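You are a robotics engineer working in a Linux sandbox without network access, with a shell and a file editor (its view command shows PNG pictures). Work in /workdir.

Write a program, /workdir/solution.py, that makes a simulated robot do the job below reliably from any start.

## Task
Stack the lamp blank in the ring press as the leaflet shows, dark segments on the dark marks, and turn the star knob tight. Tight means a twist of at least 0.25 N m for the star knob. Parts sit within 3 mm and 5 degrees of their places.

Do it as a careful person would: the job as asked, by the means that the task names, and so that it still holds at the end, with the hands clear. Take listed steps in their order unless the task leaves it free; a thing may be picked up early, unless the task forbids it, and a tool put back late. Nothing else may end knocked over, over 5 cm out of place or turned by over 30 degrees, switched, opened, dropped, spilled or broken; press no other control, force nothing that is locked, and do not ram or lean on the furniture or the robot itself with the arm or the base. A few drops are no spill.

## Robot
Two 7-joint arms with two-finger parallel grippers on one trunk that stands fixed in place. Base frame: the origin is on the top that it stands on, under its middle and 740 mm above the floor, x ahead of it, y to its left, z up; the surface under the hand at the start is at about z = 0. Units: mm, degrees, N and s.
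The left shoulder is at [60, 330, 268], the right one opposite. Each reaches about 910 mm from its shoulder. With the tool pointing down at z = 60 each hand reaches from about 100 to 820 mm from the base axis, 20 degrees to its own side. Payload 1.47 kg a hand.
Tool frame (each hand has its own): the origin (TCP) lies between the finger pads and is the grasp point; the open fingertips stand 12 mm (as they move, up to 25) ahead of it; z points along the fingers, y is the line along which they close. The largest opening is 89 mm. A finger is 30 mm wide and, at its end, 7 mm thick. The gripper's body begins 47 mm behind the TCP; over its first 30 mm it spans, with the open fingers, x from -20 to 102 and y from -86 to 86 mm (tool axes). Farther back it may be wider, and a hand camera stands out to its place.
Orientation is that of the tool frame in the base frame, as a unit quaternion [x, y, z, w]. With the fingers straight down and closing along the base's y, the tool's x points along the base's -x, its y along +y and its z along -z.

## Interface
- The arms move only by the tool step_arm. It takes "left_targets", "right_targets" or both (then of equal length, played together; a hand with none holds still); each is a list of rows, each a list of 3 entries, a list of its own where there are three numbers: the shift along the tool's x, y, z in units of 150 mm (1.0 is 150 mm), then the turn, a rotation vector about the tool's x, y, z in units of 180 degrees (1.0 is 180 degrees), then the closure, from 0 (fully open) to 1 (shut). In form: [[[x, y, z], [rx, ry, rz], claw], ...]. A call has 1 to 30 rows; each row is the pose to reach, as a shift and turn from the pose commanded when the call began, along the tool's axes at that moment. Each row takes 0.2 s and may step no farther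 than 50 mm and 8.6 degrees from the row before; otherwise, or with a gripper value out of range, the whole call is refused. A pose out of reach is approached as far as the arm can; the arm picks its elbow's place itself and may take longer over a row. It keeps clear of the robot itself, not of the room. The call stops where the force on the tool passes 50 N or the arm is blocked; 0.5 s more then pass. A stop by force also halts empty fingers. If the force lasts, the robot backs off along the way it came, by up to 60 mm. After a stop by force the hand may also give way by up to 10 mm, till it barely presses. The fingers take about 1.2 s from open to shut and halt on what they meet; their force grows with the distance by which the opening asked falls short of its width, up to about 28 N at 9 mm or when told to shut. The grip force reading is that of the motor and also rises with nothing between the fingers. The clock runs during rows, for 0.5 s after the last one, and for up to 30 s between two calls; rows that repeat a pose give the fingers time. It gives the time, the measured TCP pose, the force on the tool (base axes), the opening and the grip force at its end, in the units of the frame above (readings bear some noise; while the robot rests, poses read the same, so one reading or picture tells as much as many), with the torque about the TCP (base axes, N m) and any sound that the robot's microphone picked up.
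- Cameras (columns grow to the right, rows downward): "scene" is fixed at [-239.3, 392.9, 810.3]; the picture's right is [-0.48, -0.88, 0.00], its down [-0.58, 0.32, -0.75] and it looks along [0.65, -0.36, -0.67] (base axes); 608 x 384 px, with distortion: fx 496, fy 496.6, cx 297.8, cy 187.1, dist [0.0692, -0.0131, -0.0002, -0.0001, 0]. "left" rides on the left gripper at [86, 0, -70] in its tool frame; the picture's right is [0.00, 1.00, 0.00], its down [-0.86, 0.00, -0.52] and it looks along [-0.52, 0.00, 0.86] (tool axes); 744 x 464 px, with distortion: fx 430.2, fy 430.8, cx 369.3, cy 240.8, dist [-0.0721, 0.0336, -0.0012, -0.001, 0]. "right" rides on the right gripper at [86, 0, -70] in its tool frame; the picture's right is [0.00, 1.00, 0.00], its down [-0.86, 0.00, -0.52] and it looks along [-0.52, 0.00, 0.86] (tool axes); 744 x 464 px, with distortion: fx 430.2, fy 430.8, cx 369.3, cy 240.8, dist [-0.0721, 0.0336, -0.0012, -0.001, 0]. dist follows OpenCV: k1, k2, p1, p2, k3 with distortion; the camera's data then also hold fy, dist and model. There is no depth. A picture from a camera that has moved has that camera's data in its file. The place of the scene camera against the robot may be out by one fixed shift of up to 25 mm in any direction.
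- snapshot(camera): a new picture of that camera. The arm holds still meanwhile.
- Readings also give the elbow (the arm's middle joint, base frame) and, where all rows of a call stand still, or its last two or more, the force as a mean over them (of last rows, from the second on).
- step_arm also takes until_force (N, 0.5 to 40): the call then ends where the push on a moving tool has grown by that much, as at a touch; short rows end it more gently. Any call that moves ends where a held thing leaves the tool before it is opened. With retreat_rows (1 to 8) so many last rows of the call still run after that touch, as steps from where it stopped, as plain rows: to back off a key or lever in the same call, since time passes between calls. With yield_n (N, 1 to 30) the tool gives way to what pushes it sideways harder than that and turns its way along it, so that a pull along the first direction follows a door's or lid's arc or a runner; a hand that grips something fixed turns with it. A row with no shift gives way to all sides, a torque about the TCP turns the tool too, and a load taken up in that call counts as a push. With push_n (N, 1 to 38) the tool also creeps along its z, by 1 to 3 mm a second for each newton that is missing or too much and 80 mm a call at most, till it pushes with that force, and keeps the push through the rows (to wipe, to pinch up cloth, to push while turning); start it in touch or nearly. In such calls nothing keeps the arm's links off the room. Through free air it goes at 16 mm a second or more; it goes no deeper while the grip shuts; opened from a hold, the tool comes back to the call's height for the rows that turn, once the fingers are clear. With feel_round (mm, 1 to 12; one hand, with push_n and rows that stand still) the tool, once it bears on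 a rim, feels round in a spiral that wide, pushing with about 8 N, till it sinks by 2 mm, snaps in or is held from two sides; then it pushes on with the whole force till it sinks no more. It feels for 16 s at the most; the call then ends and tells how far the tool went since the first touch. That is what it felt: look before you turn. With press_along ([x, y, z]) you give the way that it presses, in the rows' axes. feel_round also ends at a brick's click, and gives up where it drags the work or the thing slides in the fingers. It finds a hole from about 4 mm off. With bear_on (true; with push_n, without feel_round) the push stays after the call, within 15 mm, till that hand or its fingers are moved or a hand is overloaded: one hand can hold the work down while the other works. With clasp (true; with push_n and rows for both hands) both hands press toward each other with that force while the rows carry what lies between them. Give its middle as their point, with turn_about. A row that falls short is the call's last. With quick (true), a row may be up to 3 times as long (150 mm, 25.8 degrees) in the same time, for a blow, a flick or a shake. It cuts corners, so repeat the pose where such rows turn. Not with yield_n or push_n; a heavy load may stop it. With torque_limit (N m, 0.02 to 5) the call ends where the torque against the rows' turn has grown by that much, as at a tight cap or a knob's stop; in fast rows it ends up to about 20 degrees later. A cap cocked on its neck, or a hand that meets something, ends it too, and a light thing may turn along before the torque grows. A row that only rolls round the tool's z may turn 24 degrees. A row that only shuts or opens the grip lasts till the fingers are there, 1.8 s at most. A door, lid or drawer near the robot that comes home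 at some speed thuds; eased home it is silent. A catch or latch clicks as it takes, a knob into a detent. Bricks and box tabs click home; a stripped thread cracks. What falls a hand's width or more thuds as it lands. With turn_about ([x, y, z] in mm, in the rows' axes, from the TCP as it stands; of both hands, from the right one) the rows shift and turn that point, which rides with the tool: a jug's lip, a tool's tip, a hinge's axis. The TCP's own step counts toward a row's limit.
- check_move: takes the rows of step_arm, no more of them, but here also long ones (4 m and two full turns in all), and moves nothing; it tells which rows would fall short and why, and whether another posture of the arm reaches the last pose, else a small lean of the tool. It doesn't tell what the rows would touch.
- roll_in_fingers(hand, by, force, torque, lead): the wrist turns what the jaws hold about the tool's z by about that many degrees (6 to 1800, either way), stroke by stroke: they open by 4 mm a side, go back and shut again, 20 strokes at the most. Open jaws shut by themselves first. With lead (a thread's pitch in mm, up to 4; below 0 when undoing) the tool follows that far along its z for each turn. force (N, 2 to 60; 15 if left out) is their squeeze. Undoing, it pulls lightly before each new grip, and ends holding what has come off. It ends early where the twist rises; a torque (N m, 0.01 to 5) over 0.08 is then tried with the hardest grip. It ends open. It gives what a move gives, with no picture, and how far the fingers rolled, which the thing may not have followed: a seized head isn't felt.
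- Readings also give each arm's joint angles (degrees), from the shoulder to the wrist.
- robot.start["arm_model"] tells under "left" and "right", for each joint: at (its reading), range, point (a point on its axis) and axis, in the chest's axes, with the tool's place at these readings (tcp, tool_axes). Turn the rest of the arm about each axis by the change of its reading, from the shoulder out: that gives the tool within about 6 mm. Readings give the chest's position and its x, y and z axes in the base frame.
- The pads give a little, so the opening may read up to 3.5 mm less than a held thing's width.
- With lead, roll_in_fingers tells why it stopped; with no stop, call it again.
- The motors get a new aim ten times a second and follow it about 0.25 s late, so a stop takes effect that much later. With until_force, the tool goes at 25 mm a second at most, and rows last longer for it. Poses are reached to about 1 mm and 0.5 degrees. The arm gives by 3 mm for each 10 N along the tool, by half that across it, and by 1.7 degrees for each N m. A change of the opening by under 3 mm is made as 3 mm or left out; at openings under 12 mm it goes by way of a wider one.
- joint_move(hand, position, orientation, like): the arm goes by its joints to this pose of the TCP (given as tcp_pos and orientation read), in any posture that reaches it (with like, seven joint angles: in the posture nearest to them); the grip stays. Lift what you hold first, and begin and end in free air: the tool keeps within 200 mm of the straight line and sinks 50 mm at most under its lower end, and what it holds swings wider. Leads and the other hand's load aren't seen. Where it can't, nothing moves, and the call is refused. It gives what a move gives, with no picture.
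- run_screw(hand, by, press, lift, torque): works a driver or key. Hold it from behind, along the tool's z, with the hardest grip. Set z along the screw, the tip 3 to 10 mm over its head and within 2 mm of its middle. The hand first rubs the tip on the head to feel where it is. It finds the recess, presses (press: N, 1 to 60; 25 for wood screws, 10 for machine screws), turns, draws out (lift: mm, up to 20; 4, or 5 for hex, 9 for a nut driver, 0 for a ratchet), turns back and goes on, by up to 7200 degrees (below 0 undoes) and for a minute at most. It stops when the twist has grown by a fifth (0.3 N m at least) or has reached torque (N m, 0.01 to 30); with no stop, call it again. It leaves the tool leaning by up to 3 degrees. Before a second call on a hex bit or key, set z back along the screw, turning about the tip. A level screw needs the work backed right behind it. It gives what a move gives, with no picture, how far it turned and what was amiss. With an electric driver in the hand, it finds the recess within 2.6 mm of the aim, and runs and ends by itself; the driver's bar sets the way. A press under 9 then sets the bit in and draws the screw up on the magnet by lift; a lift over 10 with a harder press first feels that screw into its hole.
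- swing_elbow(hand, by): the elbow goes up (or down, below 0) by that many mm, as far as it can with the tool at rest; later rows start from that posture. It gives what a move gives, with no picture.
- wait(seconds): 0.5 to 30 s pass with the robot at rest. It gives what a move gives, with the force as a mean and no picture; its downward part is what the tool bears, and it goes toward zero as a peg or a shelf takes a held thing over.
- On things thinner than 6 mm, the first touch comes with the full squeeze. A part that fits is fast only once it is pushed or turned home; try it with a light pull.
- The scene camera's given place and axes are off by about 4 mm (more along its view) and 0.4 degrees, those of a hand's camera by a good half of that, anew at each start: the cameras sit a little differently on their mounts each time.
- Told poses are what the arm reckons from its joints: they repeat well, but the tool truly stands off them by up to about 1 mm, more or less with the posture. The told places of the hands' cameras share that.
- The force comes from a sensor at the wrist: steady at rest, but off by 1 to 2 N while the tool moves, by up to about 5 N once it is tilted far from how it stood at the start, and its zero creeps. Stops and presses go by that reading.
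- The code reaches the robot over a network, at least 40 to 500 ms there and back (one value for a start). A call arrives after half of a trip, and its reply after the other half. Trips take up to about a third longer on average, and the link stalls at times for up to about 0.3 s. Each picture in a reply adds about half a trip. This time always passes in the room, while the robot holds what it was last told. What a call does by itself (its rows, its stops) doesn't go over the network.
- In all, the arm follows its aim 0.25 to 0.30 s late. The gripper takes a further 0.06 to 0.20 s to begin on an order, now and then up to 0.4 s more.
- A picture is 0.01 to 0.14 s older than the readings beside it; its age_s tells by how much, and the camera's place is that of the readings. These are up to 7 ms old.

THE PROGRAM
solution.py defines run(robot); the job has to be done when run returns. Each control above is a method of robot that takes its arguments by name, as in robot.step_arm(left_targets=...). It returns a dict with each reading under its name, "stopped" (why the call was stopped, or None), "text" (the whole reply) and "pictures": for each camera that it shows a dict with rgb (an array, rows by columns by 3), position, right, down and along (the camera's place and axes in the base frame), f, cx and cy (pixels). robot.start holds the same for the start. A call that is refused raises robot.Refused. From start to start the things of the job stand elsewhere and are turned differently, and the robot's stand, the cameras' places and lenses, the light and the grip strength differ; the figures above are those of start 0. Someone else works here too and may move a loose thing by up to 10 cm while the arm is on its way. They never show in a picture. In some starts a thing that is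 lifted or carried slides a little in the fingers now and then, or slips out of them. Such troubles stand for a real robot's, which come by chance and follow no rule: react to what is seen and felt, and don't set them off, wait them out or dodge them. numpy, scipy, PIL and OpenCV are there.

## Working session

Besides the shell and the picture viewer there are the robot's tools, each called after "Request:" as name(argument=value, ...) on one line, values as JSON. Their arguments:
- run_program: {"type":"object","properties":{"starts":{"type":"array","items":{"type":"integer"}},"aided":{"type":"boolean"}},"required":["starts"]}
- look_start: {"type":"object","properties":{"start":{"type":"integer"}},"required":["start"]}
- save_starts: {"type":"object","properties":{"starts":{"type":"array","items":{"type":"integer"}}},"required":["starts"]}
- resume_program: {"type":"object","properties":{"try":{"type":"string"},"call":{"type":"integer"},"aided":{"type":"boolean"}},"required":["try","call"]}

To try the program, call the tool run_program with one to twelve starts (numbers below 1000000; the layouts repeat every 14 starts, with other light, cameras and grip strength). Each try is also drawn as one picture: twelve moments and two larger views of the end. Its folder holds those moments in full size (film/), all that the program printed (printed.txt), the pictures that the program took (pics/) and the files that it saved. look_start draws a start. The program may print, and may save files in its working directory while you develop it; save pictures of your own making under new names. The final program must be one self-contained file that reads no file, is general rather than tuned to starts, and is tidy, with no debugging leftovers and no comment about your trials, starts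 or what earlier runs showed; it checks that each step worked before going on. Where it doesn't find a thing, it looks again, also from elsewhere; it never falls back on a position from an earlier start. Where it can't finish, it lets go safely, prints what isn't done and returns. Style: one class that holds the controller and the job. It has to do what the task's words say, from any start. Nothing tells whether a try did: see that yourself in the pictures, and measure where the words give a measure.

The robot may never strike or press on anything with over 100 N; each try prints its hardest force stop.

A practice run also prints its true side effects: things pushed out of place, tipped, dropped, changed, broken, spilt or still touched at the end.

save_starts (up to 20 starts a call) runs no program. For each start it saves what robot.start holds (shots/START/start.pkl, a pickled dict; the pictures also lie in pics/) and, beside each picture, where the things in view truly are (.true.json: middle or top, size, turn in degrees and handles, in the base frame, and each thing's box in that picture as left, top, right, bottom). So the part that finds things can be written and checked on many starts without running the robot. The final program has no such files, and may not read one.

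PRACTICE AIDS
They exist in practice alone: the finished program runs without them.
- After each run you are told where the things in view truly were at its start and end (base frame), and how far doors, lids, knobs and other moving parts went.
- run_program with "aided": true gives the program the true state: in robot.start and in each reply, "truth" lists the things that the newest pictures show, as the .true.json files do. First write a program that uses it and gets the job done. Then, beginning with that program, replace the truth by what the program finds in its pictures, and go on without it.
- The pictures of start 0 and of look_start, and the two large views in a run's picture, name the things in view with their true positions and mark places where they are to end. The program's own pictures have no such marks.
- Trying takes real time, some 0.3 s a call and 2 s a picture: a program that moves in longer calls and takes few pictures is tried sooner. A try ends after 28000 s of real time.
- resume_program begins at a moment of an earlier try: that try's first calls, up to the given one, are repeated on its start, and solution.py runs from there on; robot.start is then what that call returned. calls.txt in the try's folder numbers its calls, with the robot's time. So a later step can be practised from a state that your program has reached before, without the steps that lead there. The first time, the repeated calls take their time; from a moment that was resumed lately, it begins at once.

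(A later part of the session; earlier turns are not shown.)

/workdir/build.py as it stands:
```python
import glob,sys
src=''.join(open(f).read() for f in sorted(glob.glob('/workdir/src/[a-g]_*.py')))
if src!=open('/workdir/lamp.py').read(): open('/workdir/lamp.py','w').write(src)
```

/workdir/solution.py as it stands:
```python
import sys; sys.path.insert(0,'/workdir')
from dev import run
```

```bash
cd /workdir && cat src/g_work.py
```

```text
    # ------------------------------------------------------------ looking

    def look(self, hand, picture=None):
        """A new view from a hand's camera, with balanced colours and the robot masked out."""
        view = make_view(picture or self.robot.snapshot(camera=hand)['pictures'][hand], hand, self.tool(hand))
        view.frame = view.told @ twist_pose(self.mounts[hand])
        view.rgb /= self.grey[hand]
        hide_robot(view, *({one: reading(one) for one in HANDS} for reading in (self.joints, self.tool, self.opening)))
        return view

    def look_round(self):
        """Four views from each hand; only the last joint turns, since the room isn't known yet."""
        views = []
        for hand in HANDS:
            joints = self.joints(hand)
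            views.append(self.look(hand))
            for roll in sorted(wrap(joints[6] + np.array([90, 180, 270])), key=lambda angle: abs(angle - joints[6])):
                self.swing(hand, np.r_[joints[:6], np.clip(roll, -155, 155)])
                views.append(self.look(hand))
            grey = table_grey(views[-4:])
            self.grey[hand] = self.grey[hand] * grey
            for view in views[-4:]:
                view.rgb /= grey
        return views

    def survey(self):
        """Finds the press, calibrates the cameras on it, and finds the leaflet, the walls and the parts.
        Tells whether the press was found."""
        for _ in range(3):
            views = self.look_round()
            press = find_press(views)
            if press is not None:
                break
            for hand in HANDS:
                self.slide(hand, raised(self.tool(hand), 60), until_force=8)
        else:
            return False
        masks = [mask_without(view, press_solids(press)[2:]) for view in views]
        press, self.mounts = fit_mounts(views, masks, press, self.opening('left'))
        self.press = raised(press, -press[2, 3])
        self.card = find_card(views, [mask_without(view, press_solids(self.press)) for view in views])
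        masks = [mask_without(view, press_solids(self.press) + self.card_bodies(), 6) for view in views]
        self.sides = find_table(views, masks, self.press)
        self.places = self.open_places()
        self.unseen = 1.0 * (self.places[:, 2] < PLATE_TOP)
        self.take_stock(views)
        return True

    def open_places(self):
        """A grid over all of the table and the press where a part could lie."""
        points, (plate, _, rod) = level_grid(self.press, 900, 30, 10).reshape(-1, 3), press_solids(self.press)
        points[gap_to(plate, points) < 12, 2] = 70
        bodies = [solid(rod.frame, rod.half, 30)] + self.card_bodies() + PEDESTALS['left'] + PEDESTALS['right'] + TRUNK
        room = np.min([gap_to(body, points) for body in bodies] + [inside_table(self.press, self.sides, points)], 0)
        reach = np.min([norm(points[:, :2] - SHOULDER[hand][:2]) for hand in HANDS], 0)
        return points[(room > 12) & (reach < 900)]

    def take_stock(self, views):
        """Brings the list of loose parts up to date with what some views show."""
        hidden = press_solids(self.press) + self.stack_bodies() + self.card_bodies()
        masks = [table_mask(view, mask_without(view, hidden, 3), self.press, self.sides) for view in views]
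        if self.held:
            blank_part(views, masks, self.held.kind, self.tool(self.held.hand) @ self.held.frame, 12)
        probes = self.places[:, None] + box_corners((-22, -22, -10), (22, 22, 16))
        for view, mask in zip(views, masks):
            shown = ramp((sample(mask, project(view, probes)) > 0).mean(1), 0.6, 0.9)
            self.unseen *= 1 - shown * sureness(view.frame[:3, 3], self.places)
        for part in sorted(self.loose, key=lambda part: norm(part.frame[:3, 3] - views[0].frame[:3, 3])):
            self.check_part(part, views[0], masks[0])
            if any(part is other for other in self.loose):
                blank_part(views, masks, part.kind, part.frame, 4)
        for part in find_parts(views, masks):
            if all(apart(part.frame, other.frame) > 28 for other in self.loose):
                part.seen_from, part.seen_in = min(norm(view.frame[:3, 3] - part.frame[:3, 3]) for view in views), views[0].told
                self.loose.append(part)

    def check_part(self, part, view, mask):
        """Corrects a loose part's place by a view, or forgets the part if the view shows that it is gone."""
        shown, distance = share_shown(view, mask, part.kind, part.frame), norm(view.frame[:3, 3] - part.frame[:3, 3])
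        if shown > 0.45 and distance < 520 and on_table(part.frame):
            found = find_again(view, mask, part)
            if found and (distance < max(part.seen_from, 260) or apart(found.frame, part.frame) > 6):
                part.frame, part.seen_from, part.seen_in = found.frame, distance, view.told
            elif not found and shown > 0.9 and distance < 400:
                self.forget(part)

    def forget(self, part):
        self.loose = without(self.loose, part)
        self.suspect(part.frame[:3, 3], 170)

    def suspect(self, place, radius):
        """Marks the table round a place as to be looked at again."""
        self.unseen = np.maximum(self.unseen, 20 * np.exp(-2 * norm(self.places[:, :2] - place[:2]) / (0.6 * radius)))

    def search(self, kind):
        """Takes the look that is likeliest to show a missing part, by what hasn't been seen well of the table.
        While a part is astray, one that seems to lie flat is examined too."""
        odds = self.unseen * np.exp(-(norm(self.places - self.press[:3, 3]) / 500) ** 2)
        crowd, targets = np.exp(-(norm(self.places[:, None] - self.places) / 120) ** 2) @ odds, []
        for _ in range(4):
            targets.append(self.places[crowd.argmax()])
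            crowd *= norm(self.places - targets[-1]) > 220
        tools = [viewing_pose(target, yaw, lean, 330) for target in targets for lean in (5, 31, 55)
                 for yaw in np.arange(self.random.uniform(0, 30), 360, 30)]
        shown = np.array([in_sight(tool, self.places, self.screens()) for tool in tools])
        index, view = self.look_from(tools, 500 * (1 - shown @ odds / (shown @ odds).max()))
        self.unseen *= 1 - 0.6 * shown[np.argmax(shown @ odds) if view is None else index]
        if view is None:
            return
        known = list(self.loose)
        self.take_stock([view])
        fresh = [part for part in without(self.loose, *known) if part.kind == kind]
        if self.astray or not fresh:
            self.loose = without(self.loose, *fresh)
            found = self.examine(kind, [view])
            self.astray = 0 if found else max(self.astray - 1, 0)
            for part in [found] if found else fresh:
                self.note(part)

    def screens(self):
        """The solids that may hide a place."""
        return TRUNK + PEDESTALS['left'] + PEDESTALS['right'] + self.card_bodies() + self.stack_bodies()

    def look_aside(self, target, views):
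        """A view of a place from another side than those of some views, or None."""
        tools = [viewing_pose(target, yaw, lean, 270) for lean in (-8, 10, 55)
                 for yaw in np.arange(self.random.uniform(0, 20), 360, 20)]
        tolls = np.array([600 * (in_sight(tool, target[None], self.screens())[0] == 0) for tool in tools], float)
        sights = np.array([carry(tool, CAMERA_PLACE) - target for tool in tools]) / 270
        for view in views:
            sight = view.frame[:3, 3] - target
            tolls += 400 * np.exp(-(norm(sights - sight / norm(sight)) / 0.55) ** 2)
        return self.look_from(tools, tolls)[1]

    def examine(self, kind, views):
        """Looks in some views for a part that may lie any way, on anything; a likely one is looked at from three
        sides in all. Gives the part, or None."""
        views, centre = list(views), on_level(views[0], [views[0].centre], 20)[0]
        while True:
            masks = [table_mask(view, mask_without(view, press_solids(self.press)[2:] + self.card_bodies(), 3),
                                self.press, self.sides) for view in views]
            frame, score = find_stray(views, masks, kind, self.blocks(), centre, self.random)
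            if score < 0.22 + 0.04 * len(views):
                return None
            centre = carry(frame, (0, 0, KINDS[kind].height / 2))
            part = Record(kind=kind, frame=frame, seen_from=300, seen_in=None)
            part.frame = min(like_poses(part, 360), key=tilt_of)
            view = None if len(views) == 3 or on_table(part.frame) and score > 0.8 else self.look_aside(centre, views)
            if view is None:
                return part
            views.append(view)

    def note(self, part):
        """Adds a part to the stack if it lies in a free seat, else to the loose ones."""
        for seat in self.seats(part.kind) if part.kind != 'star knob' else ():
            if min(moved_by(frame, seat) for frame in like_poses(part, 2)) < 4.5:
                return self.stack.append(Record(kind=part.kind, frame=seat))
        if on_table(part.frame):
            part.frame = flat_pose(*part.frame[:2, 3], yaw_of(part.frame))
        self.loose.append(part)

    def inspect(self, segments, views):
        """Makes sure that stacked segments lie in their seats, from up to three sides. One that doesn't is loose again."""
        def doubted():
            masks = [mask_without(view, press_solids(self.press)[2:]) for view in views]
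            return [part for part in segments if not any(lies_at(*seen, part.kind, part.frame) for seen in zip(views, masks))]

        for _ in range(3 - len(views)):
            segments = doubted()
            view = segments and self.look_aside(np.mean([part.frame[:3, 3] for part in segments], 0) + (0, 0, 26), views)
            views = views + [view] * bool(view)
        for part in doubted() if views else ():
            self.stack = without(self.stack, part)
            self.note(self.examine(part.kind, views[::-1]) or part)

    def look_from(self, tools, tolls):
        """Looks with either hand from the best of some tool poses. Gives its index and the view, or None for both."""
        plans = []
        for hand in HANDS:
            options = self.approaches(hand, [[tool] for tool in tools], self.opening(hand), [], tolls=tolls)
            if options:
                sights = np.array([carry(tools[k], CAMERA_PLACE + np.outer(range(90, 331, 40), CAMERA_AXIS)) for k in options.index])
                gaps = norm(sights[:, :, None] - arm_balls(hand, options.joints)[:, None]) - ARM_BALLS[:, 4]
                options.cost += 3 * np.maximum(60 - gaps.min((1, 2)), 0)
                plans.append(((options.cost + TRAVEL_COST * joint_distance(options.joints, self.joints(hand))).min(), hand, options))
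        for _, hand, options in sorted(plans, key=lambda plan: plan[0]):
            index = self.travel(hand, options)
            if index is not None:
                return options.index[index], self.look(hand)
        return None, None

    # ------------------------------------------------------------ handling parts

    def holds(self):
        return 0.91 * self.held.width < self.opening(self.held.hand) < self.held.width + 3

    def touch_down(self, hand, goal, force=4.0, beyond=3.5):
        """Lowers the tool to somewhat beyond a pose, the last of the way slowly, till it touches.
        Gives how far above the pose it stopped."""
        if self.tool(hand)[2, 3] < goal[2, 3] + 13 or self.slide(hand, raised(goal, 11), step=4, until_force=force + 4):
            self.slide(hand, raised(goal, -beyond), step=1.2, until_force=force)
        return self.tool(hand)[2, 3] - goal[2, 3]

    def feel_round(self, hand, width):
        """Lets the held part, which bears on a rim, feel for its way down."""
        rows = [[[0, 0, 0], [0, 0, 0], self.closure[hand]]] * 5
        self.state = self.robot.step_arm(**{hand + '_targets': rows}, push_n=8, feel_round=width,
                                         press_along=list(-self.tool(hand)[2, :3]))

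    def lift_to(self, hand, z):
        self.slide(hand, raised(self.tool(hand), z - self.tool(hand)[2, 3]), step=12)

    def pick(self, plan):
        """Takes a part as planned, after a last look at it; tells whether the hand holds it."""
        hand, part, grip = plan.hand, plan.part, plan.grip
        self.set_jaws(hand, grip.width + plan.play)
        index = self.travel(hand, plan)
        if index is None:
            return False
        away = np.subtract(*plan.ways[plan.index[index]])[:3, 3]
        view = self.look(hand)
        self.take_stock([view])
        if on_table(part.frame) and part.seen_in is not view.told:
            self.forget(part)
            return False
        hover = self.tool(hand)
        tool = min((frame @ grip.tool for frame in like_poses(part, 2)), key=lambda tool: turn_between(tool, hover))
        bodies = self.neighbours(part) + self.stack_bodies()
        if apart(shifted(tool, away), hover) > 18 or turn_between(tool, hover) > 14 or hand_gap(
                [hover, shifted(tool, 0.65 * away), tool], hand_points(self.opening(hand)), bodies) < 1:
            return False
        posture = self.joints(hand)
        self.slide(hand, shifted(tool, 0.65 * away))
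        if self.slide(hand, tool, step=4, until_force=6):
            self.set_jaws(hand, 0)
            self.held = load_of(hand, part.kind, grip)
            self.held.frame[::2, 3] = (inverse(self.tool(hand)) @ tool @ self.held.frame)[::2, 3]
            self.held.first = self.held.frame
        self.loose = without(self.loose, part)
        if not (self.held and self.holds()):
            self.lose(hand, grip.width + plan.play)
            self.mishaps.append((hand, posture))
        self.slide(hand, shifted(tool, away), step=12)
        return self.held is not None and self.check_hold() is not None

    def check_hold(self):
        """Looks how the held part lies in the fingers. Gives the view, or None if the part is gone."""
        if not self.holds():
            return self.lose(self.held.hand)
        view = self.look(self.held.hand)
        frame = fit_hold(view, self.held.kind, self.held.frame) if tilt_of(self.held.rest) < 1 else None
        self.held.frame = self.held.frame if frame is None else frame
        return view

    def lose(self, hand, opening=60):
        """Notes that the part which a hand should hold is astray near it; the next few looks are for that part."""
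        self.held, self.astray = None, 4
        self.suspect(self.tool(hand)[:3, 3], 200)
        self.set_jaws(hand, opening)

    def sight_press(self, view):
        """The press as a near view shows it, which is what counts for a part seen in the same view.
        The mean of these sightings becomes the press's known place."""
        mask = mask_without(view, press_solids(self.press)[2:])
        blank_part([view], [mask], self.held.kind, self.tool(self.held.hand) @ self.held.frame, 6)
        for part in self.stack:
            blank_part([view], [mask], part.kind, part.frame, 5)
        frame, share, count = fit_edges([view], [mask], press_edges(), self.press, ON_TABLE_NEAR, (8, 6, 4, 3, 2, 2))
        if share < 0.5 or count < 25:
            return self.press
        self.sightings.append(frame[:2, 3])
        self.press = flat_pose(*np.median(self.sightings, 0), yaw_of(self.press))
        return frame

    def aim(self, over):
        """Holds the part at a pose and looks, until its hold is known. Gives the last view, or None if it is gone."""
        for _ in range(3):
            hold = self.held.frame
            self.slide(self.held.hand, over @ inverse(hold))
            view = self.check_hold()
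            if view is None or moved_by(hold, self.held.frame) < 3:
                break
        return view

    def seat_segment(self, over_fence, seat):
        """Touches the fence with the held segment, then lowers it into the pocket; it has to sink by the fence's height."""
        hand, rim = self.held.hand, FENCE_TOP - PLATE_TOP
        outside, inside = (raised(frame, seat[2, 3] - frame[2, 3]) @ inverse(self.held.frame) for frame in (over_fence, seat))
        self.slide(hand, raised(outside, 32))
        level = self.touch_down(hand, raised(outside, rim), 3, rim + 3.5)
        if not -4.8 < level < 8:
            return level < 0
        self.slide(hand, raised(outside, level + rim + 3), raised(inside, level + rim + 3), step=1.5, until_force=8)
        if self.touch_down(hand, raised(inside, level)) > 3 and self.state['stopped']:
            self.feel_round(hand, 3)
        return self.tool(hand)[2, 3] < inside[2, 3] + level + 3

    def find_rod(self, seat, depth):
        """Lowers the held part till the rod stands that deep in its hole; tells whether it does."""
        hand = self.held.hand
        tip = raised(seat, ROD_TOP - seat[2, 3]) @ inverse(self.held.frame)
        self.slide(hand, raised(tip, 7))
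        if not self.slide(hand, raised(tip, -depth - 3), step=1.2, until_force=3):
            self.feel_round(hand, 4)
        return self.tool(hand)[2, 3] < tip[2, 3] - depth

    def thread_on(self, seat):
        """Puts the held part over the rod and lowers it onto the stack."""
        hand = self.held.hand
        if not self.find_rod(seat, 5):
            return False
        z = (seat @ inverse(self.held.frame))[2, 3]
        for _ in range(3):
            if self.touch_down(hand, raised(self.tool(hand), z - self.tool(hand)[2, 3])) < 3.5:
                return True
            self.feel_round(hand, 2)
        return False

    def screw_on(self, seat):
        """Starts the held knob on the rod with one stroke; tells whether it then withstands a light pull."""
        hand = self.held.hand
        self.roll(hand, -STROKE / 2 - self.wound(hand))
        knob = self.tool(hand) @ self.held.frame
        tip = shifted(self.tool(hand), (*seat[:2, 3], ROD_TOP) - knob[:3, 3])
        self.slide(hand, raised(tip, 7))
        if self.touch_down(hand, raised(tip, -4), 3) > 2.7:
            self.feel_round(hand, 4)
        if abs(self.tool(hand)[2, 3] - tip[2, 3] + 2.5) > 5:
            return False
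        self.roll(hand, STROKE, push_n=4)
        z = self.tool(hand)[2, 3]
        self.slide(hand, raised(self.tool(hand), 11), step=0.8, until_force=4)
        return self.tool(hand)[2, 3] < z + 4

    def new_stroke(self, hand, place):
        """Lets go of the knob, winds the hand back by whole faces of the knob and grips again at a place."""
        self.set_jaws(hand, KINDS['star knob'].width + 12)
        self.roll(hand, -30 * round((STROKE / 2 + self.wound(hand)) / 30))
        self.slide(hand, pose(place, tool_axes(yaw_of(self.tool(hand)) + 180)))
        self.set_jaws(hand, 0)

    def tighten(self, hand):
        """Runs the knob down the rod stroke by stroke, and turns it till it resists well over the twist asked.
        Tells whether it does."""
        self.held, place, twists = None, self.tool(hand)[:3, 3], [0.55, 0.55, 0.45, 0.45, 0.35]
        for _ in range(20):
            self.new_stroke(hand, place)
            start = self.wound(hand)
            self.roll(hand, STROKE, torque_limit=0.15)
            place[2] -= THREAD_PITCH * (self.wound(hand) - start) / 360
            if self.state['stopped'] and twists:
                self.new_stroke(hand, place)
                self.state = self.robot.roll_in_fingers(hand=hand, by=90, torque=twists.pop(0), lead=THREAD_PITCH)
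                if 'twist' in (self.state['stopped'] or ''):
                    return True
        return False

    def let_go(self, hand, width, z):
        """Opens the fingers and lifts them to a height."""
        self.held = None
        self.set_jaws(hand, width + 12)
        self.lift_to(hand, z)

    def carry_to(self, spot):
        """Carries the held part over a spot or, with none given, over a seat. Gives its way down from there, or None."""
        options = self.plan_put(self.held, spot)
        index = options and self.travel(self.held.hand, options)
        if not self.holds():
            self.lose(self.held.hand)
        return None if index is None or not self.held else options.ways[options.index[index]]

    def put_in(self):
        """Takes the held part to its seat; if it doesn't go in, it is still held."""
        hand, kind = self.held.hand, self.held.kind
        way = self.carry_to(None)
        if way is None:
            return
        back, posture, way = self.tool(hand), self.joints(hand), inverse(self.press) @ np.array(way)
        if kind == 'star knob':
            self.make_way(hand, np.array([np.r_[posture[:6], roll] for roll in (-100, 0, 100)]))
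        for _ in range(3):
            view = self.aim(self.press @ way[1])
            if view is None or moved_by(self.held.first, self.held.frame) > (5 if kind == 'star knob' else 12):
                break
            height, seat = self.tool(hand)[2, 3], levelled(self.press @ way[-1])
            if 'segment' in kind:
                fitted = self.seat_segment(*self.sight_press(view) @ way[[2, -1]])
            else:
                fitted = self.screw_on(seat) if kind == 'star knob' else self.thread_on(seat)
            if fitted and self.holds():
                return self.leave_seated(levelled(self.press @ way[-1]), height, back)
            self.lift_to(hand, height)
        else:
            self.mishaps.append((hand, posture))
        self.slide(hand, pose(back[:3, 3], self.tool(hand)[:3, :3]))

    def leave_seated(self, seat, height, back):
        """Lets go of a seated part, lifts the hand to a height and takes it back. The knob is turned tight first;
        a segment is inspected afterwards, and with the last one all of them are."""
        held, hand = self.held, self.held.hand
        if held.kind == 'star knob':
            self.tight = self.tighten(hand)
        self.let_go(hand, held.width, height)
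        self.stack.append(Record(kind=held.kind, frame=seat))
        self.mishaps, view = [], self.look(hand) if 'segment' in held.kind else None
        self.slide(hand, pose(back[:3, 3], self.tool(hand)[:3, :3]))
        if view:
            self.inspect(self.stack if len(self.stack) == 8 else self.stack[-1:], [view])

    def set_down(self, first=None):
        """Puts the held part on the table: at the spot given, else at the first free one that the arm gets to."""
        held, hand = self.held, self.held.hand
        for spot in [first] * (first is not None) + self.spots(held, [hand], hand):
            way = self.carry_to(spot)
            view = way and self.check_hold()
            if not self.held:
                return
            if view:
                self.take_stock([view])
                if hand_gap(way[-1:], part_points(held.kind), self.neighbours()) > 4:
                    break
        height, lowest = self.tool(hand)[2, 3], carry(self.tool(hand) @ held.frame, part_points(held.kind))[:, 2].min()
        self.touch_down(hand, raised(self.tool(hand), -lowest), beyond=16)
        frame = self.tool(hand) @ held.frame
        self.let_go(hand, held.width, height)
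        self.loose.append(Record(kind=held.kind, frame=flat_pose(*frame[:2, 3], yaw_of(frame)), seen_from=300, seen_in=None))

    # ------------------------------------------------------------ the whole job

    def missing(self):
        """The kinds of the parts that aren't stacked yet, in their order."""
        stacked = [part.kind for part in self.stack]
        return [kind for k, kind in enumerate(ORDER) if ORDER[:k].count(kind) >= stacked.count(kind)]

    def next_part(self):
        """One try at the part that comes next: a look for it, a move to a better spot, or the move into the press."""
        kind = self.missing()[0]
        parts = [part for part in self.loose if part.kind == kind and not self.astray]
        parts = [part for part in parts if not on_table(part.frame)] or parts
        plan = self.plan_transfer(parts) if parts else None
        if plan is None:
            for part in parts:
                self.forget(part)
            return self.search(kind)
        if self.pick(plan) and plan.spot is None:
            self.put_in()
        if self.held:
            self.set_down(plan.spot)
            if kind == 'shoulder disc' and plan.spot is None:
                self.inspect(self.stack, [])

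    def build(self):
        """Stacks part after part, till all are in or one has had too many tries."""
        most, tries = 0, 0
        while self.missing() and tries < 30:
            self.next_part()
            most, tries = max(most, len(self.stack)), (tries + 1) * (len(self.stack) <= most)

    def stand_back(self):
        """Puts down what is still held, and takes the hands away from the press."""
        if self.held:
            self.set_down()
        rod = carry(self.press, (0, 0, ROD_TOP))
        for hand in HANDS:
            if norm(self.tool(hand)[:3, 3] - rod) < 250:
                rests = self.rests(hand)
                rests.cost += np.maximum(300 - norm(link_frames(hand, rests.joints)[0][:, 6] - rod), 0)
                self.travel(hand, rests)

    def run(self):
        if self.survey():
            try:
                self.build()
            except self.robot.Refused as refusal:
                print(f'A move was refused: {refusal}')
            self.stand_back()
        else:
            print('The ring press was not found.')
        if self.missing():
            print(f'Not done: {", ".join(self.missing())} not stacked, and the star knob not turned tight.')
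        else:
            print('Done.' if self.tight else 'Not done: all is stacked, but the star knob is not tight.')


def run(robot):
    LampBlankJob(robot).run()
```

```bash
cd /workdir && sed -n 34,128p src/f_job.py
```

```text
    def opening(self, hand):
        return float(self.state[hand + '_opening'])

    def force(self, hand):
        return np.array(self.state[hand + '_wrist_force'], float)

    def wound(self, hand):
        """The last joint's angle, counted as a roll of the tool."""
        return self.joints(hand)[6] * JOINT_SIGN[hand][6]

    # ------------------------------------------------------------ moving

    def rows_to(self, hand, goals, step):
        """Rows that lead in straight lines through some tool poses."""
        rows, last = [], np.zeros(6)
        for goal in goals:
            move = inverse(self.tool(hand)) @ goal
            end = np.r_[move[:3, 3], Rotation.from_matrix(move[:3, :3]).as_rotvec(degrees=True)]
            count = int(max(norm((end - last)[:3]) / step, norm((end - last)[3:]) / 8)) + 1
            rows += [[list(row[:3] / 150), list(row[3:] / 180), self.closure[hand]]
                     for row in np.linspace(last, end, count + 1)[1:]]
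            last = end
        return rows

    def slide(self, hand, *goals, step=25.0, **stops):
        """Moves the tool straight through some poses; tells whether it got there without a stop."""
        self.state = self.robot.step_arm(**{hand + '_targets': self.rows_to(hand, goals, step)[:30]}, **stops)
        return not self.state['stopped'] and norm(self.tool(hand)[:3, 3] - goals[-1][:3, 3]) < 4

    def roll(self, hand, by, step=21.0, **stops):
        """Turns the tool about its own z, which is clockwise where it points down."""
        angles = np.linspace(0, by, int(abs(by) / step) + 2)[1:]
        rows = [[[0, 0, 0], [0, 0, angle / 180], self.closure[hand]] for angle in angles]
        self.state = self.robot.step_arm(**{hand + '_targets': rows}, **stops)

    def set_jaws(self, hand, opening):
        self.closure[hand] = float(np.clip(1 - opening / FULL_OPENING, 0, 1))
        self.state = self.robot.step_arm(**{hand + '_targets': [[[0, 0, 0], [0, 0, 0], self.closure[hand]]]})

    def swing(self, hand, joints, splits=3):
        """One move by the joints, made in halves if it is refused; tells whether the arm came to stand as planned."""
        goal = tool_pose(hand, joints)
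        try:
            self.state = self.robot.joint_move(hand=hand, position=list(goal[:3, 3]), like=list(joints),
                                               orientation=list(Rotation.from_matrix(goal[:3, :3]).as_quat()))
        except self.robot.Refused:
            halfway = (self.joints(hand) + joints) / 2
            return splits > 0 and self.swing(hand, halfway, splits - 1) and self.swing(hand, joints, splits - 1)
        astray = norm(arm_balls(hand, self.joints(hand)) - arm_balls(hand, joints)).max()
        return not self.state['stopped'] and astray < 45 and norm(self.tool(hand)[:3, 3] - goal[:3, 3]) < 5

    def follow(self, hand, path):
        """Follows a path in pieces so short that the arm's own way between their ends is the planned one."""
        for start, end in zip(path, path[1:]):
            tcp = link_frames(hand, np.linspace(start, end, 20))[0][:, 6]
            pieces = max(np.abs((end - start) / (40, 30, 40, 40, 60, 50, 150)).max(), norm(np.diff(tcp, axis=0)).sum() / 260)
            if not all(self.swing(hand, joints) for joints in np.linspace(start, end, int(pieces) + 2)[1:]):
                return False
        return True

    def travel(self, hand, options):
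        """Takes the arm round all obstacles to the best of some postures. Gives its index, or None."""
        penalty = np.zeros(len(options.cost))
        for _ in range(4):
            cost = options.cost + penalty + TRAVEL_COST * joint_distance(options.joints, self.joints(hand))
            best = np.argsort(cost)[:8]
            best = best[cost[best] < cost[best[0]] + 25]
            self.make_way(hand, options.joints[best[:1]])
            gauge = self.gauge(hand)
            best = best[gauge(options.joints[best]).min(1) > -13] if len(best) > 1 else best
            path = find_path(gauge, self.joints(hand), options.joints[best], self.random) if len(best) else None
            loaded = self.held and self.held.hand == hand
            if path is not None and self.follow(hand, low_path(hand, gauge, path, self.held.frame) if loaded else path):
                return int(np.argmin(joint_distance(options.joints, path[-1])))
            if loaded and not self.holds():
                break
            self.mishaps.append((hand, options.joints[np.argmin(cost)]))
            penalty += 80 * nearness(options.joints, options.joints[np.argmin(cost)])
        return None

    def make_way(self, hand, goals):
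        """Folds the other arm away if it stands near the way to some postures."""
        other = HANDS[hand == 'left']
        centres, radii = all_balls(hand, np.linspace(self.joints(hand), goals, 6), self.carried(hand))

        def room_left(joints):
            """The room beside the other arm's outer links along the way, and beside its shoulder at the end."""
            its_centres, its_radii = all_balls(other, joints, self.carried(other))
            room = (norm(centres[..., None, :] - its_centres) - radii[:, None]).min((1, 2)) - its_radii
            return np.r_[room[:, 11:].min(), room[-1, 4:11].min()]

        def crowding(joints):
            return (np.maximum(((160, 80), (36, 36)) - room_left(joints), 0) * ((2, 4), (20, 30))).sum()
```

```bash
cd /workdir && cat dev.py && cat ed.py lg.sh && ls runs | tail -20
```

```text
"""Development wrapper: logging, saved looks, saved states for resume."""
import sys,time,pickle,os,json,traceback,functools
sys.path.insert(0,'/workdir')
import numpy as np
import lamp
from lamp import *
np.set_printoptions(precision=1,suppress=True,linewidth=200)
LOG=open('log.txt','w'); T0=time.time()
def log(*a): print(*a,file=LOG,flush=True)
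def fmt(T):
    return 'None' if T is None else f'({T[0,3]:.1f},{T[1,3]:.1f},{T[2,3]:.1f} y{yaw_of(T):.1f} t{tilt_of(T):.1f})'
class Spy:
    def __init__(s,robot): s.r=robot; s.start=robot.start; s.Refused=robot.Refused; s.n=0; s.last=robot.start; s.truth=robot.start.get('truth'); s.pic=None
    def __getattr__(s,name):
        f=getattr(s.r,name)
        def call(**k):
            s.n+=1
            try: o=f(**k)
            except s.r.Refused as e:
                log(f'  #{s.n} {name} REFUSED {e}')
                if name=='joint_move':
                    j=JOB[0]; h=k['hand']; line=np.linspace(j.joints(h),k['like'],12); g=j.gauge(h)(line); T=link_frames(h,line)[0][:,6]
                    log('     from',j.joints(h),'to',np.array(k['like']),'p',np.array(k['position']),f'slack {g.min():.0f} idx{g.min(0).argmin()} sink{T[[0,-1],2].min()-T[:,2].min():.0f}')
                raise
            if 'truth' in o: s.truth=o['truth']
            if name=='snapshot': s.pic=o['pictures'][k['camera']]; return o
            s.last=o
            h=k.get('hand') or ('left' if 'left_targets' in k else 'right')
            ex={a:b for a,b in k.items() if a not in('press_along','left_targets','right_targets','position','orientation','like','hand')}
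            rows=len(k.get(h+'_targets',[]))
            extra=[l for l in o['text'].split('\n') if l and not any(l.startswith(x) for x in('t:','left_','right_','chest','truth','right joints','left joints','stopped in'))]
            if name=='joint_move': ex='dq%.0f'%np.abs(np.array(o[h+'_joint angles'])-k['like']).max()
            log(f"  #{s.n} t{o['t']:.0f} {name[:5]} {h[0]} {rows or ''} {ex or ''} p{np.array(o[h+'_tcp_pos'])} F{np.array(o[h+'_wrist_force'])} M{np.array(o[h+'_wrist_torque'])*100} op{o[h+'_opening']} g{o[h+'_grip_force']}",('STOP '+str(o['stopped']).split(';')[0]) if o['stopped'] else '',' | '.join(extra)[:400])
            j=JOB[0]
            if j is not None and j.sides is not None:
                j.state=o; g=make_gauge(h,j.room_bodies(h)+j.table_bodies()[-2:]*(j.card is not None),j.carried(h)[:0],all_balls(HANDS[h=='left'],j.joints(HANDS[h=='left']),j.carried(HANDS[h=='left'])))(j.joints(h))[0]
                if g.min()<-10: log(f'   NEAR {g.min():.0f} idx{g.argmin()} J{j.joints(h)}')
            return o
        return call
def state(j): return {k:v for k,v in vars(j).items() if k not in('robot','state','survey')}
def short(x):
    if isinstance(x,np.ndarray): return fmt(x) if x.shape==(4,4) else str(x) if x.size<9 else f'arr{x.shape}'
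    if isinstance(x,Record):
        if hasattr(x,'rgb'): return 'view'
        if hasattr(x,'grip'): return f'plan[{x.hand} {short(x.part)} lean{x.grip.lean} w{x.grip.width} play{x.play} c{getattr(x,"total",0):.0f} spot{short(x.spot)}]'
        if hasattr(x,'kind'): return x.kind+fmt(x.frame)
        if hasattr(x,'cost'): return f'opts{len(x.cost)} c{x.cost.min():.0f}'
        return 'rec'
    if isinstance(x,(list,tuple)): return '['+' '.join(map(short,x))+']'
    if isinstance(x,float): return f'{x:.2f}'
    return str(x)
def trace(owner,name,enter=False,skip=1):
    f=getattr(owner,name)
    @functools.wraps(f)
    def g(*a,**k):
        t=time.time()
        if enter: log(f'{name}({" ".join(map(short,a[skip:]))}) real{time.time()-T0:.0f}')
        r=f(*a,**k)
        log(f' {name}{"" if enter else short(a[skip:])} -> {short(r)}'+(f' [{time.time()-t:.0f}s]' if time.time()-t>3 else '')); return r
    setattr(owner,name,g)
J=LampBlankJob
for n in('pick','put_in','search'): trace(J,n,True)
for n in('plan_transfer','touch_down','sight_press','forget','suspect','thread_on','seat_segment','screw_on','leave_seated','carry_to','find_rod','tighten','examine','note','lose'):
    if hasattr(J,n): trace(J,n)
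_tr=J.travel
def travel(s,hand,options):
    r=_tr(s,hand,options)
    if r is None:
        log(' TRAVEL FAILED',hand); pickle.dump((state(s),{k:x for k,x in s.state.items() if k not in('pictures','text')},hand,options),open(f'travel{s.robot.n}.pkl','wb'))
    return r
J.travel=travel
_look=J.look; LOOKS=[]
def look(s,hand,picture=None):
    v=_look(s,hand,picture); r=s.robot
    LOOKS.append(pickle.dumps(dict(n=r.n,hand=hand,caller=sys._getframe(1).f_code.co_name,pic={k:x for k,x in r.pic.items() if k!='rgb'},job=state(s),state={k:x for k,x in s.state.items() if k not in('pictures','text')},truth=r.truth)))
    os.makedirs('looks',exist_ok=True); open(f'looks/{r.n:03d}.pkl','wb').write(LOOKS.pop()); cv2.imwrite(f'looks/{r.n:03d}.png',r.pic['rgb'][...,::-1])
    log(f'  #{r.n} look {hand} by {sys._getframe(1).f_code.co_name}'); return v
J.look=look
_la=lamp.lies_at
def lies_at(view,mask,kind,seat):
    o,_,top=prisms(kind)[-1]; f,sh,c=fit_edges([view],[mask],edges_of(o,top,2.5),seat,(3,3,0.3,1e-3,1e-3,4),(6,4,3,2,2),faint=True)
    r=_la(view,mask,kind,seat); log(f' lies_at {r} share{sh:.2f} n{c} off{apart(f,seat):.1f}',fmt(seat),true_near(kind,seat)); return r
lamp.lies_at=lies_at
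_fh=lamp.fit_hold
def fit_hold(view,kind,in_tool):
    r=_fh(view,kind,in_tool); tool=view.tool
    d=None if r is None else np.r_[r[:3,3]-in_tool[:3,3],Rotation.from_matrix(r[:3,:3]@in_tool[:3,:3].T).as_rotvec(degrees=True)]
    log(' fit_hold change',d,'world',fmt(tool@(in_tool if r is None else r)),true_near(kind,tool@in_tool)); return r
lamp.fit_hold=fit_hold
_fs=lamp.find_stray
def find_stray(views,masks,kind,blocks,centre,random):
    F,s=_fs(views,masks,kind,blocks,centre,random); log(f' find_stray {kind} views{len(views)} score {s:.2f}',fmt(F),'c',carry(F,(0,0,KINDS[kind].height/2)),true_near(kind,F)); return F,s
lamp.find_stray=find_stray
SPY=[None]; JOB=[None]
def true_near(kind,F):
    T=SPY[0].truth
    if not T: return ''
    T=T['things'] if isinstance(T,dict) else T
    T=[t for t in T if t['name'][:4]==kind[:4] or kind=='washer' and 'washer' in t['name']]
    if not T: return 'true: none'
    t=min(T,key=lambda t:norm(np.array(t['centre'])-F[:3,3])); return f"true {t['centre']} yaw{wrap(t['yaw']-90*('segm' in kind)):.0f} tilt{t['tilt']}"
_ts=J.take_stock
def take_stock(s,views):
    before={id(p):p.frame for p in s.loose}; keep=list(s.loose); r=_ts(s,views)
    for p in s.loose:
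        if id(p) not in before: log('  new',short(p),true_near(p.kind,p.frame))
        elif before[id(p)] is not p.frame: log('  upd',short(p),f'by {apart(p.frame,before[id(p)]):.1f}',true_near(p.kind,p.frame))
    return r
J.take_stock=take_stock
STUCK=[]
_np=J.next_part
def next_part(s):
    os.makedirs('states',exist_ok=True); pickle.dump(state(s),open(f'states/{s.robot.n:03d}.pkl','wb'))
    log(f'=== state {s.robot.n} stack {len(s.stack)} loose {len(s.loose)} unseen {s.unseen.sum():.0f}')
    if len(s.stack)>=CONF.get('stop',99): raise RuntimeError('dev stop')
    STUCK.append(len(s.stack))
    if STUCK.count(len(s.stack))>CONF.get('stuck',12): raise RuntimeError('dev stuck')
    return _np(s)
J.next_part=next_part
_ct=J.carry_to; DROPS=[]; RNG=[None]
def carry_to(s,spot):
    """chaos: drop the part on purpose, to practise finding it"""
    c=CONF.get('chaos'); held=s.held; h=held.hand
    if c and spot is None and len(s.stack) not in DROPS and len(s.stack) in c.get('at',range(14)):
        if RNG[0] is None: RNG[0]=np.random.default_rng(int(abs(s.press[0,3]*100))+c.get('seed',0))
        r=RNG[0]; DROPS.append(len(s.stack))
        if r.random()<c.get('p',0.6):
            for _ in range(40):
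                near=r.random()<c.get('near',0.6); a=r.uniform(0,6.28); d=r.uniform(45,150) if near else r.uniform(150,330)
                if held.kind=='shoulder disc': d+=70
                xy=s.press[:2,3]+d*np.array([np.cos(a),np.sin(a)])
                H=relief(s.blocks(),np.r_[xy,0],60)[35:85,35:85].max()
                tilt=r.uniform(0,25 if held.kind=='shoulder disc' else 75)*(r.random()<0.85); b=r.uniform(0,360)
                rest=pose(axes=turn(2,b)@turn(0,tilt)@turn(2,-b)); rest=raised(rest,-carry(rest,part_points(held.kind))[:,2].min())
                sp=flat_pose(*xy,r.uniform(0,360),H+r.uniform(15,40))
                if hand_gap([sp@rest],part_points(held.kind),s.neighbours()+s.stack_bodies()+TRUNK)<8: continue
                o=s.plan_put(Record(**{**vars(held),'rest':rest}),sp)
                if not o or o.cost.min()>120: continue
                if min(carry(w[-1]@inverse(held.frame),hand_points(held.width+20))[:,2].min() for w in o.ways)<10: continue
                i=s.travel(h,o)
                if i is None: break
                s.slide(h,o.ways[o.index[i]][-1]@inverse(held.frame),step=12,until_force=6); log('CHAOS drop',held.kind,fmt(sp@rest))
                s.set_jaws(h,held.width+25); s.lift_to(h,s.tool(h)[2,3]+HOVER); s.lose(h); return None
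            if not s.holds(): s.lose(h); return None
    return _ct(s,spot)
J.carry_to=carry_to
CONF=json.load(open('/workdir/conf.json'))
def run(robot):
    spy=SPY[0]=Spy(robot); j=JOB[0]=J(spy)
    if CONF.get('state') and robot.start['t']>0:
        vars(j).update(pickle.load(open(CONF['state'],'rb'))); spy.n=int(os.path.basename(CONF['state'])[:3]); j.survey=lambda:True
        if 'left_tcp_pos' not in j.state: j.state=spy.wait(seconds=0.5)
    try:
        if CONF.get('script'): exec(open(CONF['script']).read(),{**globals(),'j':j,'robot':spy})
        else: j.run()
    except RuntimeError as e: log('ABORT',e)
    except Exception: log(traceback.format_exc()); print(traceback.format_exc()[-200:])
    log('END stack',len(j.stack),f'real {time.time()-T0:.0f}s'); print('stack',len(j.stack),f'real {time.time()-T0:.0f}')
def sub(p,a,b,n=1):
    p='/workdir/'+(p if '.' in p else __import__('glob').glob(f'/workdir/src/{p}_*.py')[0][9:])
    s=open(p).read(); assert a in s,(p,a); open(p,'w').write(s.replace(a,b) if n==0 else s.replace(a,b,n))
def cut(p,a,b,new):
    """replace from marker a up to (not including) marker b"""
    p='/workdir/'+(p if '.' in p else __import__('glob').glob(f'/workdir/src/{p}_*.py')[0][9:])
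    s=open(p).read(); i=s.index(a); k=s.index(b,i+1) if b else len(s); open(p,'w').write(s[:i]+new+s[k:])
# usage: lg.sh RUN from to [width]
awk -v a=$2 -v b=$3 '{ if (match($0,/^  #[0-9]+/)) n=substr($0,4,RLENGTH-3)+0; if (n>=a && n<=b) print }' runs/$1/log.txt | sed -e "s/ M\[[^]]*\]//" -e "s/the force on the tool changed by as much as was asked/force/" -e "s/'until_force': /uf/" -e "s/ t0.0)/)/g" -e "s/ (\(left\|right\) hand)//" -e "s/plan_transfer\[.*\]\] ->/plan ->/" | cut -c1-${4:-170}
026_start36
026_start37
026_start38
026_start39
027_start36
028_start36
029_start42
029_start43
029_start44
029_start49
029_start50
029_start53
030_start56
030_start60
030_start61
031_start56
031_start62
031_start63
031_start66
031_start68
```

```bash
cd /workdir && echo '{}' > conf.json && python3 build.py && cp solution.py stub.py && cp lamp.py solution.py
nproc; free -g | head -2
```

```text
2
               total        used        free      shared  buff/cache   available
Mem:               3           0           3           0           0           3
```

Request:
run_program(starts=[70,74,75])

```text
start 70: the program ran to its end; ended at 921 s after 473 calls; force stops 0; side effects: none; picture: runs/032_start70/film.png
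truly, at the start (base frame, mm): dark segment middle [429.0, 258.0, 13.0], turned -126.0 degrees; pale segment middle [274.0, 136.0, 13.0], turned 121.0 degrees; dark segment middle [799.0, 140.0, 13.0], turned -124.0 degrees; pale segment middle [174.0, 127.0, 13.0], turned -20.0 degrees; dark segment middle [580.0, 212.0, 13.0], turned 163.0 degrees; pale segment middle [204.0, -31.0, 13.0], turned -32.0 degrees; dark segment middle [847.0, 50.0, 13.0], turned -74.0 degrees; pale segment middle [111.0, -38.0, 13.0], turned -82.0 degrees; shoulder disc middle [640.0, -116.0, 18.0], turned 172.0 degrees; large neck ring middle [481.0, -123.0, 10.0], turned 152.0 degrees; middle neck ring middle [338.0, -114.0, 10.0], turned -173.0 degrees; small neck ring middle [201.0, -125.0, 10.0], turned -23.0 degrees; thick washer middle [121.0, -151.0, 5.0], turned -119.0 degrees; star knob middle [707.0, 82.0, 15.0], turned -15.0 degrees; leaflet middle [420.0, -339.0, 133.0], turned 174.0 degrees
truly, at the end (base frame, mm): dark segment middle [460.0, 115.0, 31.0], turned -180.0 degrees; dark segment middle [400.0, 56.0, 31.0], turned -90.0 degrees; pale segment middle [418.0, 98.0, 31.0], turned -135.0 degrees; dark segment middle [461.0, -5.0, 31.0], turned 1.0 degrees; pale segment middle [417.0, 14.0, 31.0], turned -45.0 degrees; shoulder disc middle [460.0, 56.0, 62.0], turned -87.0 degrees; large neck ring middle [460.0, 55.0, 90.0], turned 137.0 degrees; middle neck ring middle [460.0, 55.0, 110.0], turned 127.0 degrees; small neck ring middle [460.0, 54.0, 130.0], turned -3.0 degrees; thick washer middle [460.0, 55.0, 144.0], turned -98.0 degrees; star knob middle [460.0, 55.0, 164.0], turned 180.0 degrees; leaflet middle [420.0, -339.0, 133.0], turned 174.0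 degrees
Done.

start 74: the program ran to its end; ended at 1028 s after 543 calls; force stops 0; side effects: none; picture: runs/032_start74/film.png
truly, at the start (base frame, mm): dark segment middle [618.0, 168.0, 13.0], turned -86.0 degrees; pale segment middle [150.0, 243.0, 13.0], turned 84.0 degrees; dark segment middle [388.0, 239.0, 13.0], turned -23.0 degrees; pale segment middle [492.0, -110.0, 13.0], turned 176.0 degrees; dark segment middle [796.0, 225.0, 13.0], turned 9.0 degrees; pale segment middle [184.0, 168.0, 13.0], turned 153.0 degrees; dark segment middle [906.0, 132.0, 13.0], turned 37.0 degrees; pale segment middle [276.0, 108.0, 13.0], turned 48.0 degrees; shoulder disc middle [673.0, -99.0, 18.0], turned -51.0 degrees; large neck ring middle [121.0, -180.0, 10.0], turned -101.0 degrees; middle neck ring middle [243.0, -25.0, 10.0], turned 124.0 degrees; small neck ring middle [103.0, 154.0, 10.0], turned 126.0 degrees; thick washer middle [362.0, -120.0, 5.0], turned -12.0 degrees; star knob middle [834.0, 6.0, 15.0], turned -105.0 degrees; leaflet middle [421.0, -342.0, 133.0], turned 180.0 degrees
truly, at the end (base frame, mm): dark segment middle [521.0, 55.0, 31.0], turned 90.0 degrees; dark segment middle [401.0, 55.0, 31.0], turned -90.0 degrees; pale segment middle [418.0, 98.0, 31.0], turned -135.0 degrees; dark segment middle [460.0, -5.0, 31.0], turned 0.0 degrees; pale segment middle [502.0, 13.0, 31.0], turned 45.0 degrees; dark segment middle [460.0, 115.0, 31.0], turned 180.0 degrees; pale segment middle [418.0, 12.0, 31.0], turned 135.0 degrees; shoulder disc middle [460.0, 55.0, 62.0], turned -50.0 degrees; large neck ring middle [460.0, 55.0, 90.0], turned -86.0 degrees; middle neck ring middle [460.0, 55.0, 110.0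], turned 165.0 degrees; small neck ring middle [460.0, 55.0, 130.0], turned 67.0 degrees; thick washer middle [460.0, 54.0, 144.0], turned -87.0 degrees; star knob middle [460.0, 55.0, 164.0], turned 54.0 degrees; leaflet middle [421.0, -342.0, 133.0], turned 180.0 degrees
Done.

start 75: the program ran to its end; ended at 785 s after 466 calls; force stops 0; side effects: none; picture: runs/032_start75/film.png
truly, at the start (base frame, mm): dark segment middle [848.0, 115.0, 13.0], turned 171.0 degrees; pale segment middle [192.0, 296.0, 13.0], turned -145.0 degrees; dark segment middle [603.0, 88.0, 13.0], turned -94.0 degrees; pale segment middle [77.0, 132.0, 13.0], turned 118.0 degrees; dark segment middle [722.0, 286.0, 13.0], turned -75.0 degrees; pale segment middle [435.0, 189.0, 13.0], turned 147.0 degrees; dark segment middle [820.0, -9.0, 13.0], turned -136.0 degrees; pale segment middle [280.0, 246.0, 13.0], turned -17.0 degrees; shoulder disc middle [643.0, -77.0, 18.0], turned 173.0 degrees; large neck ring middle [156.0, -142.0, 10.0], turned 59.0 degrees; middle neck ring middle [236.0, 162.0, 10.0], turned 128.0 degrees; small neck ring middle [240.0, 13.0, 10.0], turned -81.0 degrees; thick washer middle [387.0, -145.0, 5.0], turned -17.0 degrees; star knob middle [717.0, 92.0, 15.0], turned 162.0 degrees; leaflet middle [393.0, -357.0, 133.0], turned -180.0 degrees
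truly, at the end (base frame, mm): dark segment middle [470.0, 55.0, 31.0], turned 90.0 degrees; dark segment middle [410.0, -5.0, 31.0], turned 0.0 degrees; pale segment middle [368.0, 12.0, 31.0], turned -45.0 degrees; dark segment middle [351.0, 55.0, 31.0], turned -90.0 degrees; dark segment middle [411.0, 115.0, 31.0], turned 180.0 degrees; pale segment middle [452.0, 97.0, 31.0], turned 135.0 degrees; shoulder disc middle [410.0, 55.0, 62.0], turned 153.0 degrees; large neck ring middle [410.0, 54.0, 90.0], turned 99.0 degrees; middle neck ring middle [410.0, 55.0, 110.0], turned 88.0 degrees; small neck ring middle [410.0, 54.0, 130.0], turned -61.0 degrees; thick washer middle [410.0, 54.0, 144.0], turned 3.0 degrees; star knob middle [410.0, 55.0, 164.0], turned -1.0 degrees; leaflet middle [393.0, -357.0, 133.0], turned -180.0 degrees
Done.
```

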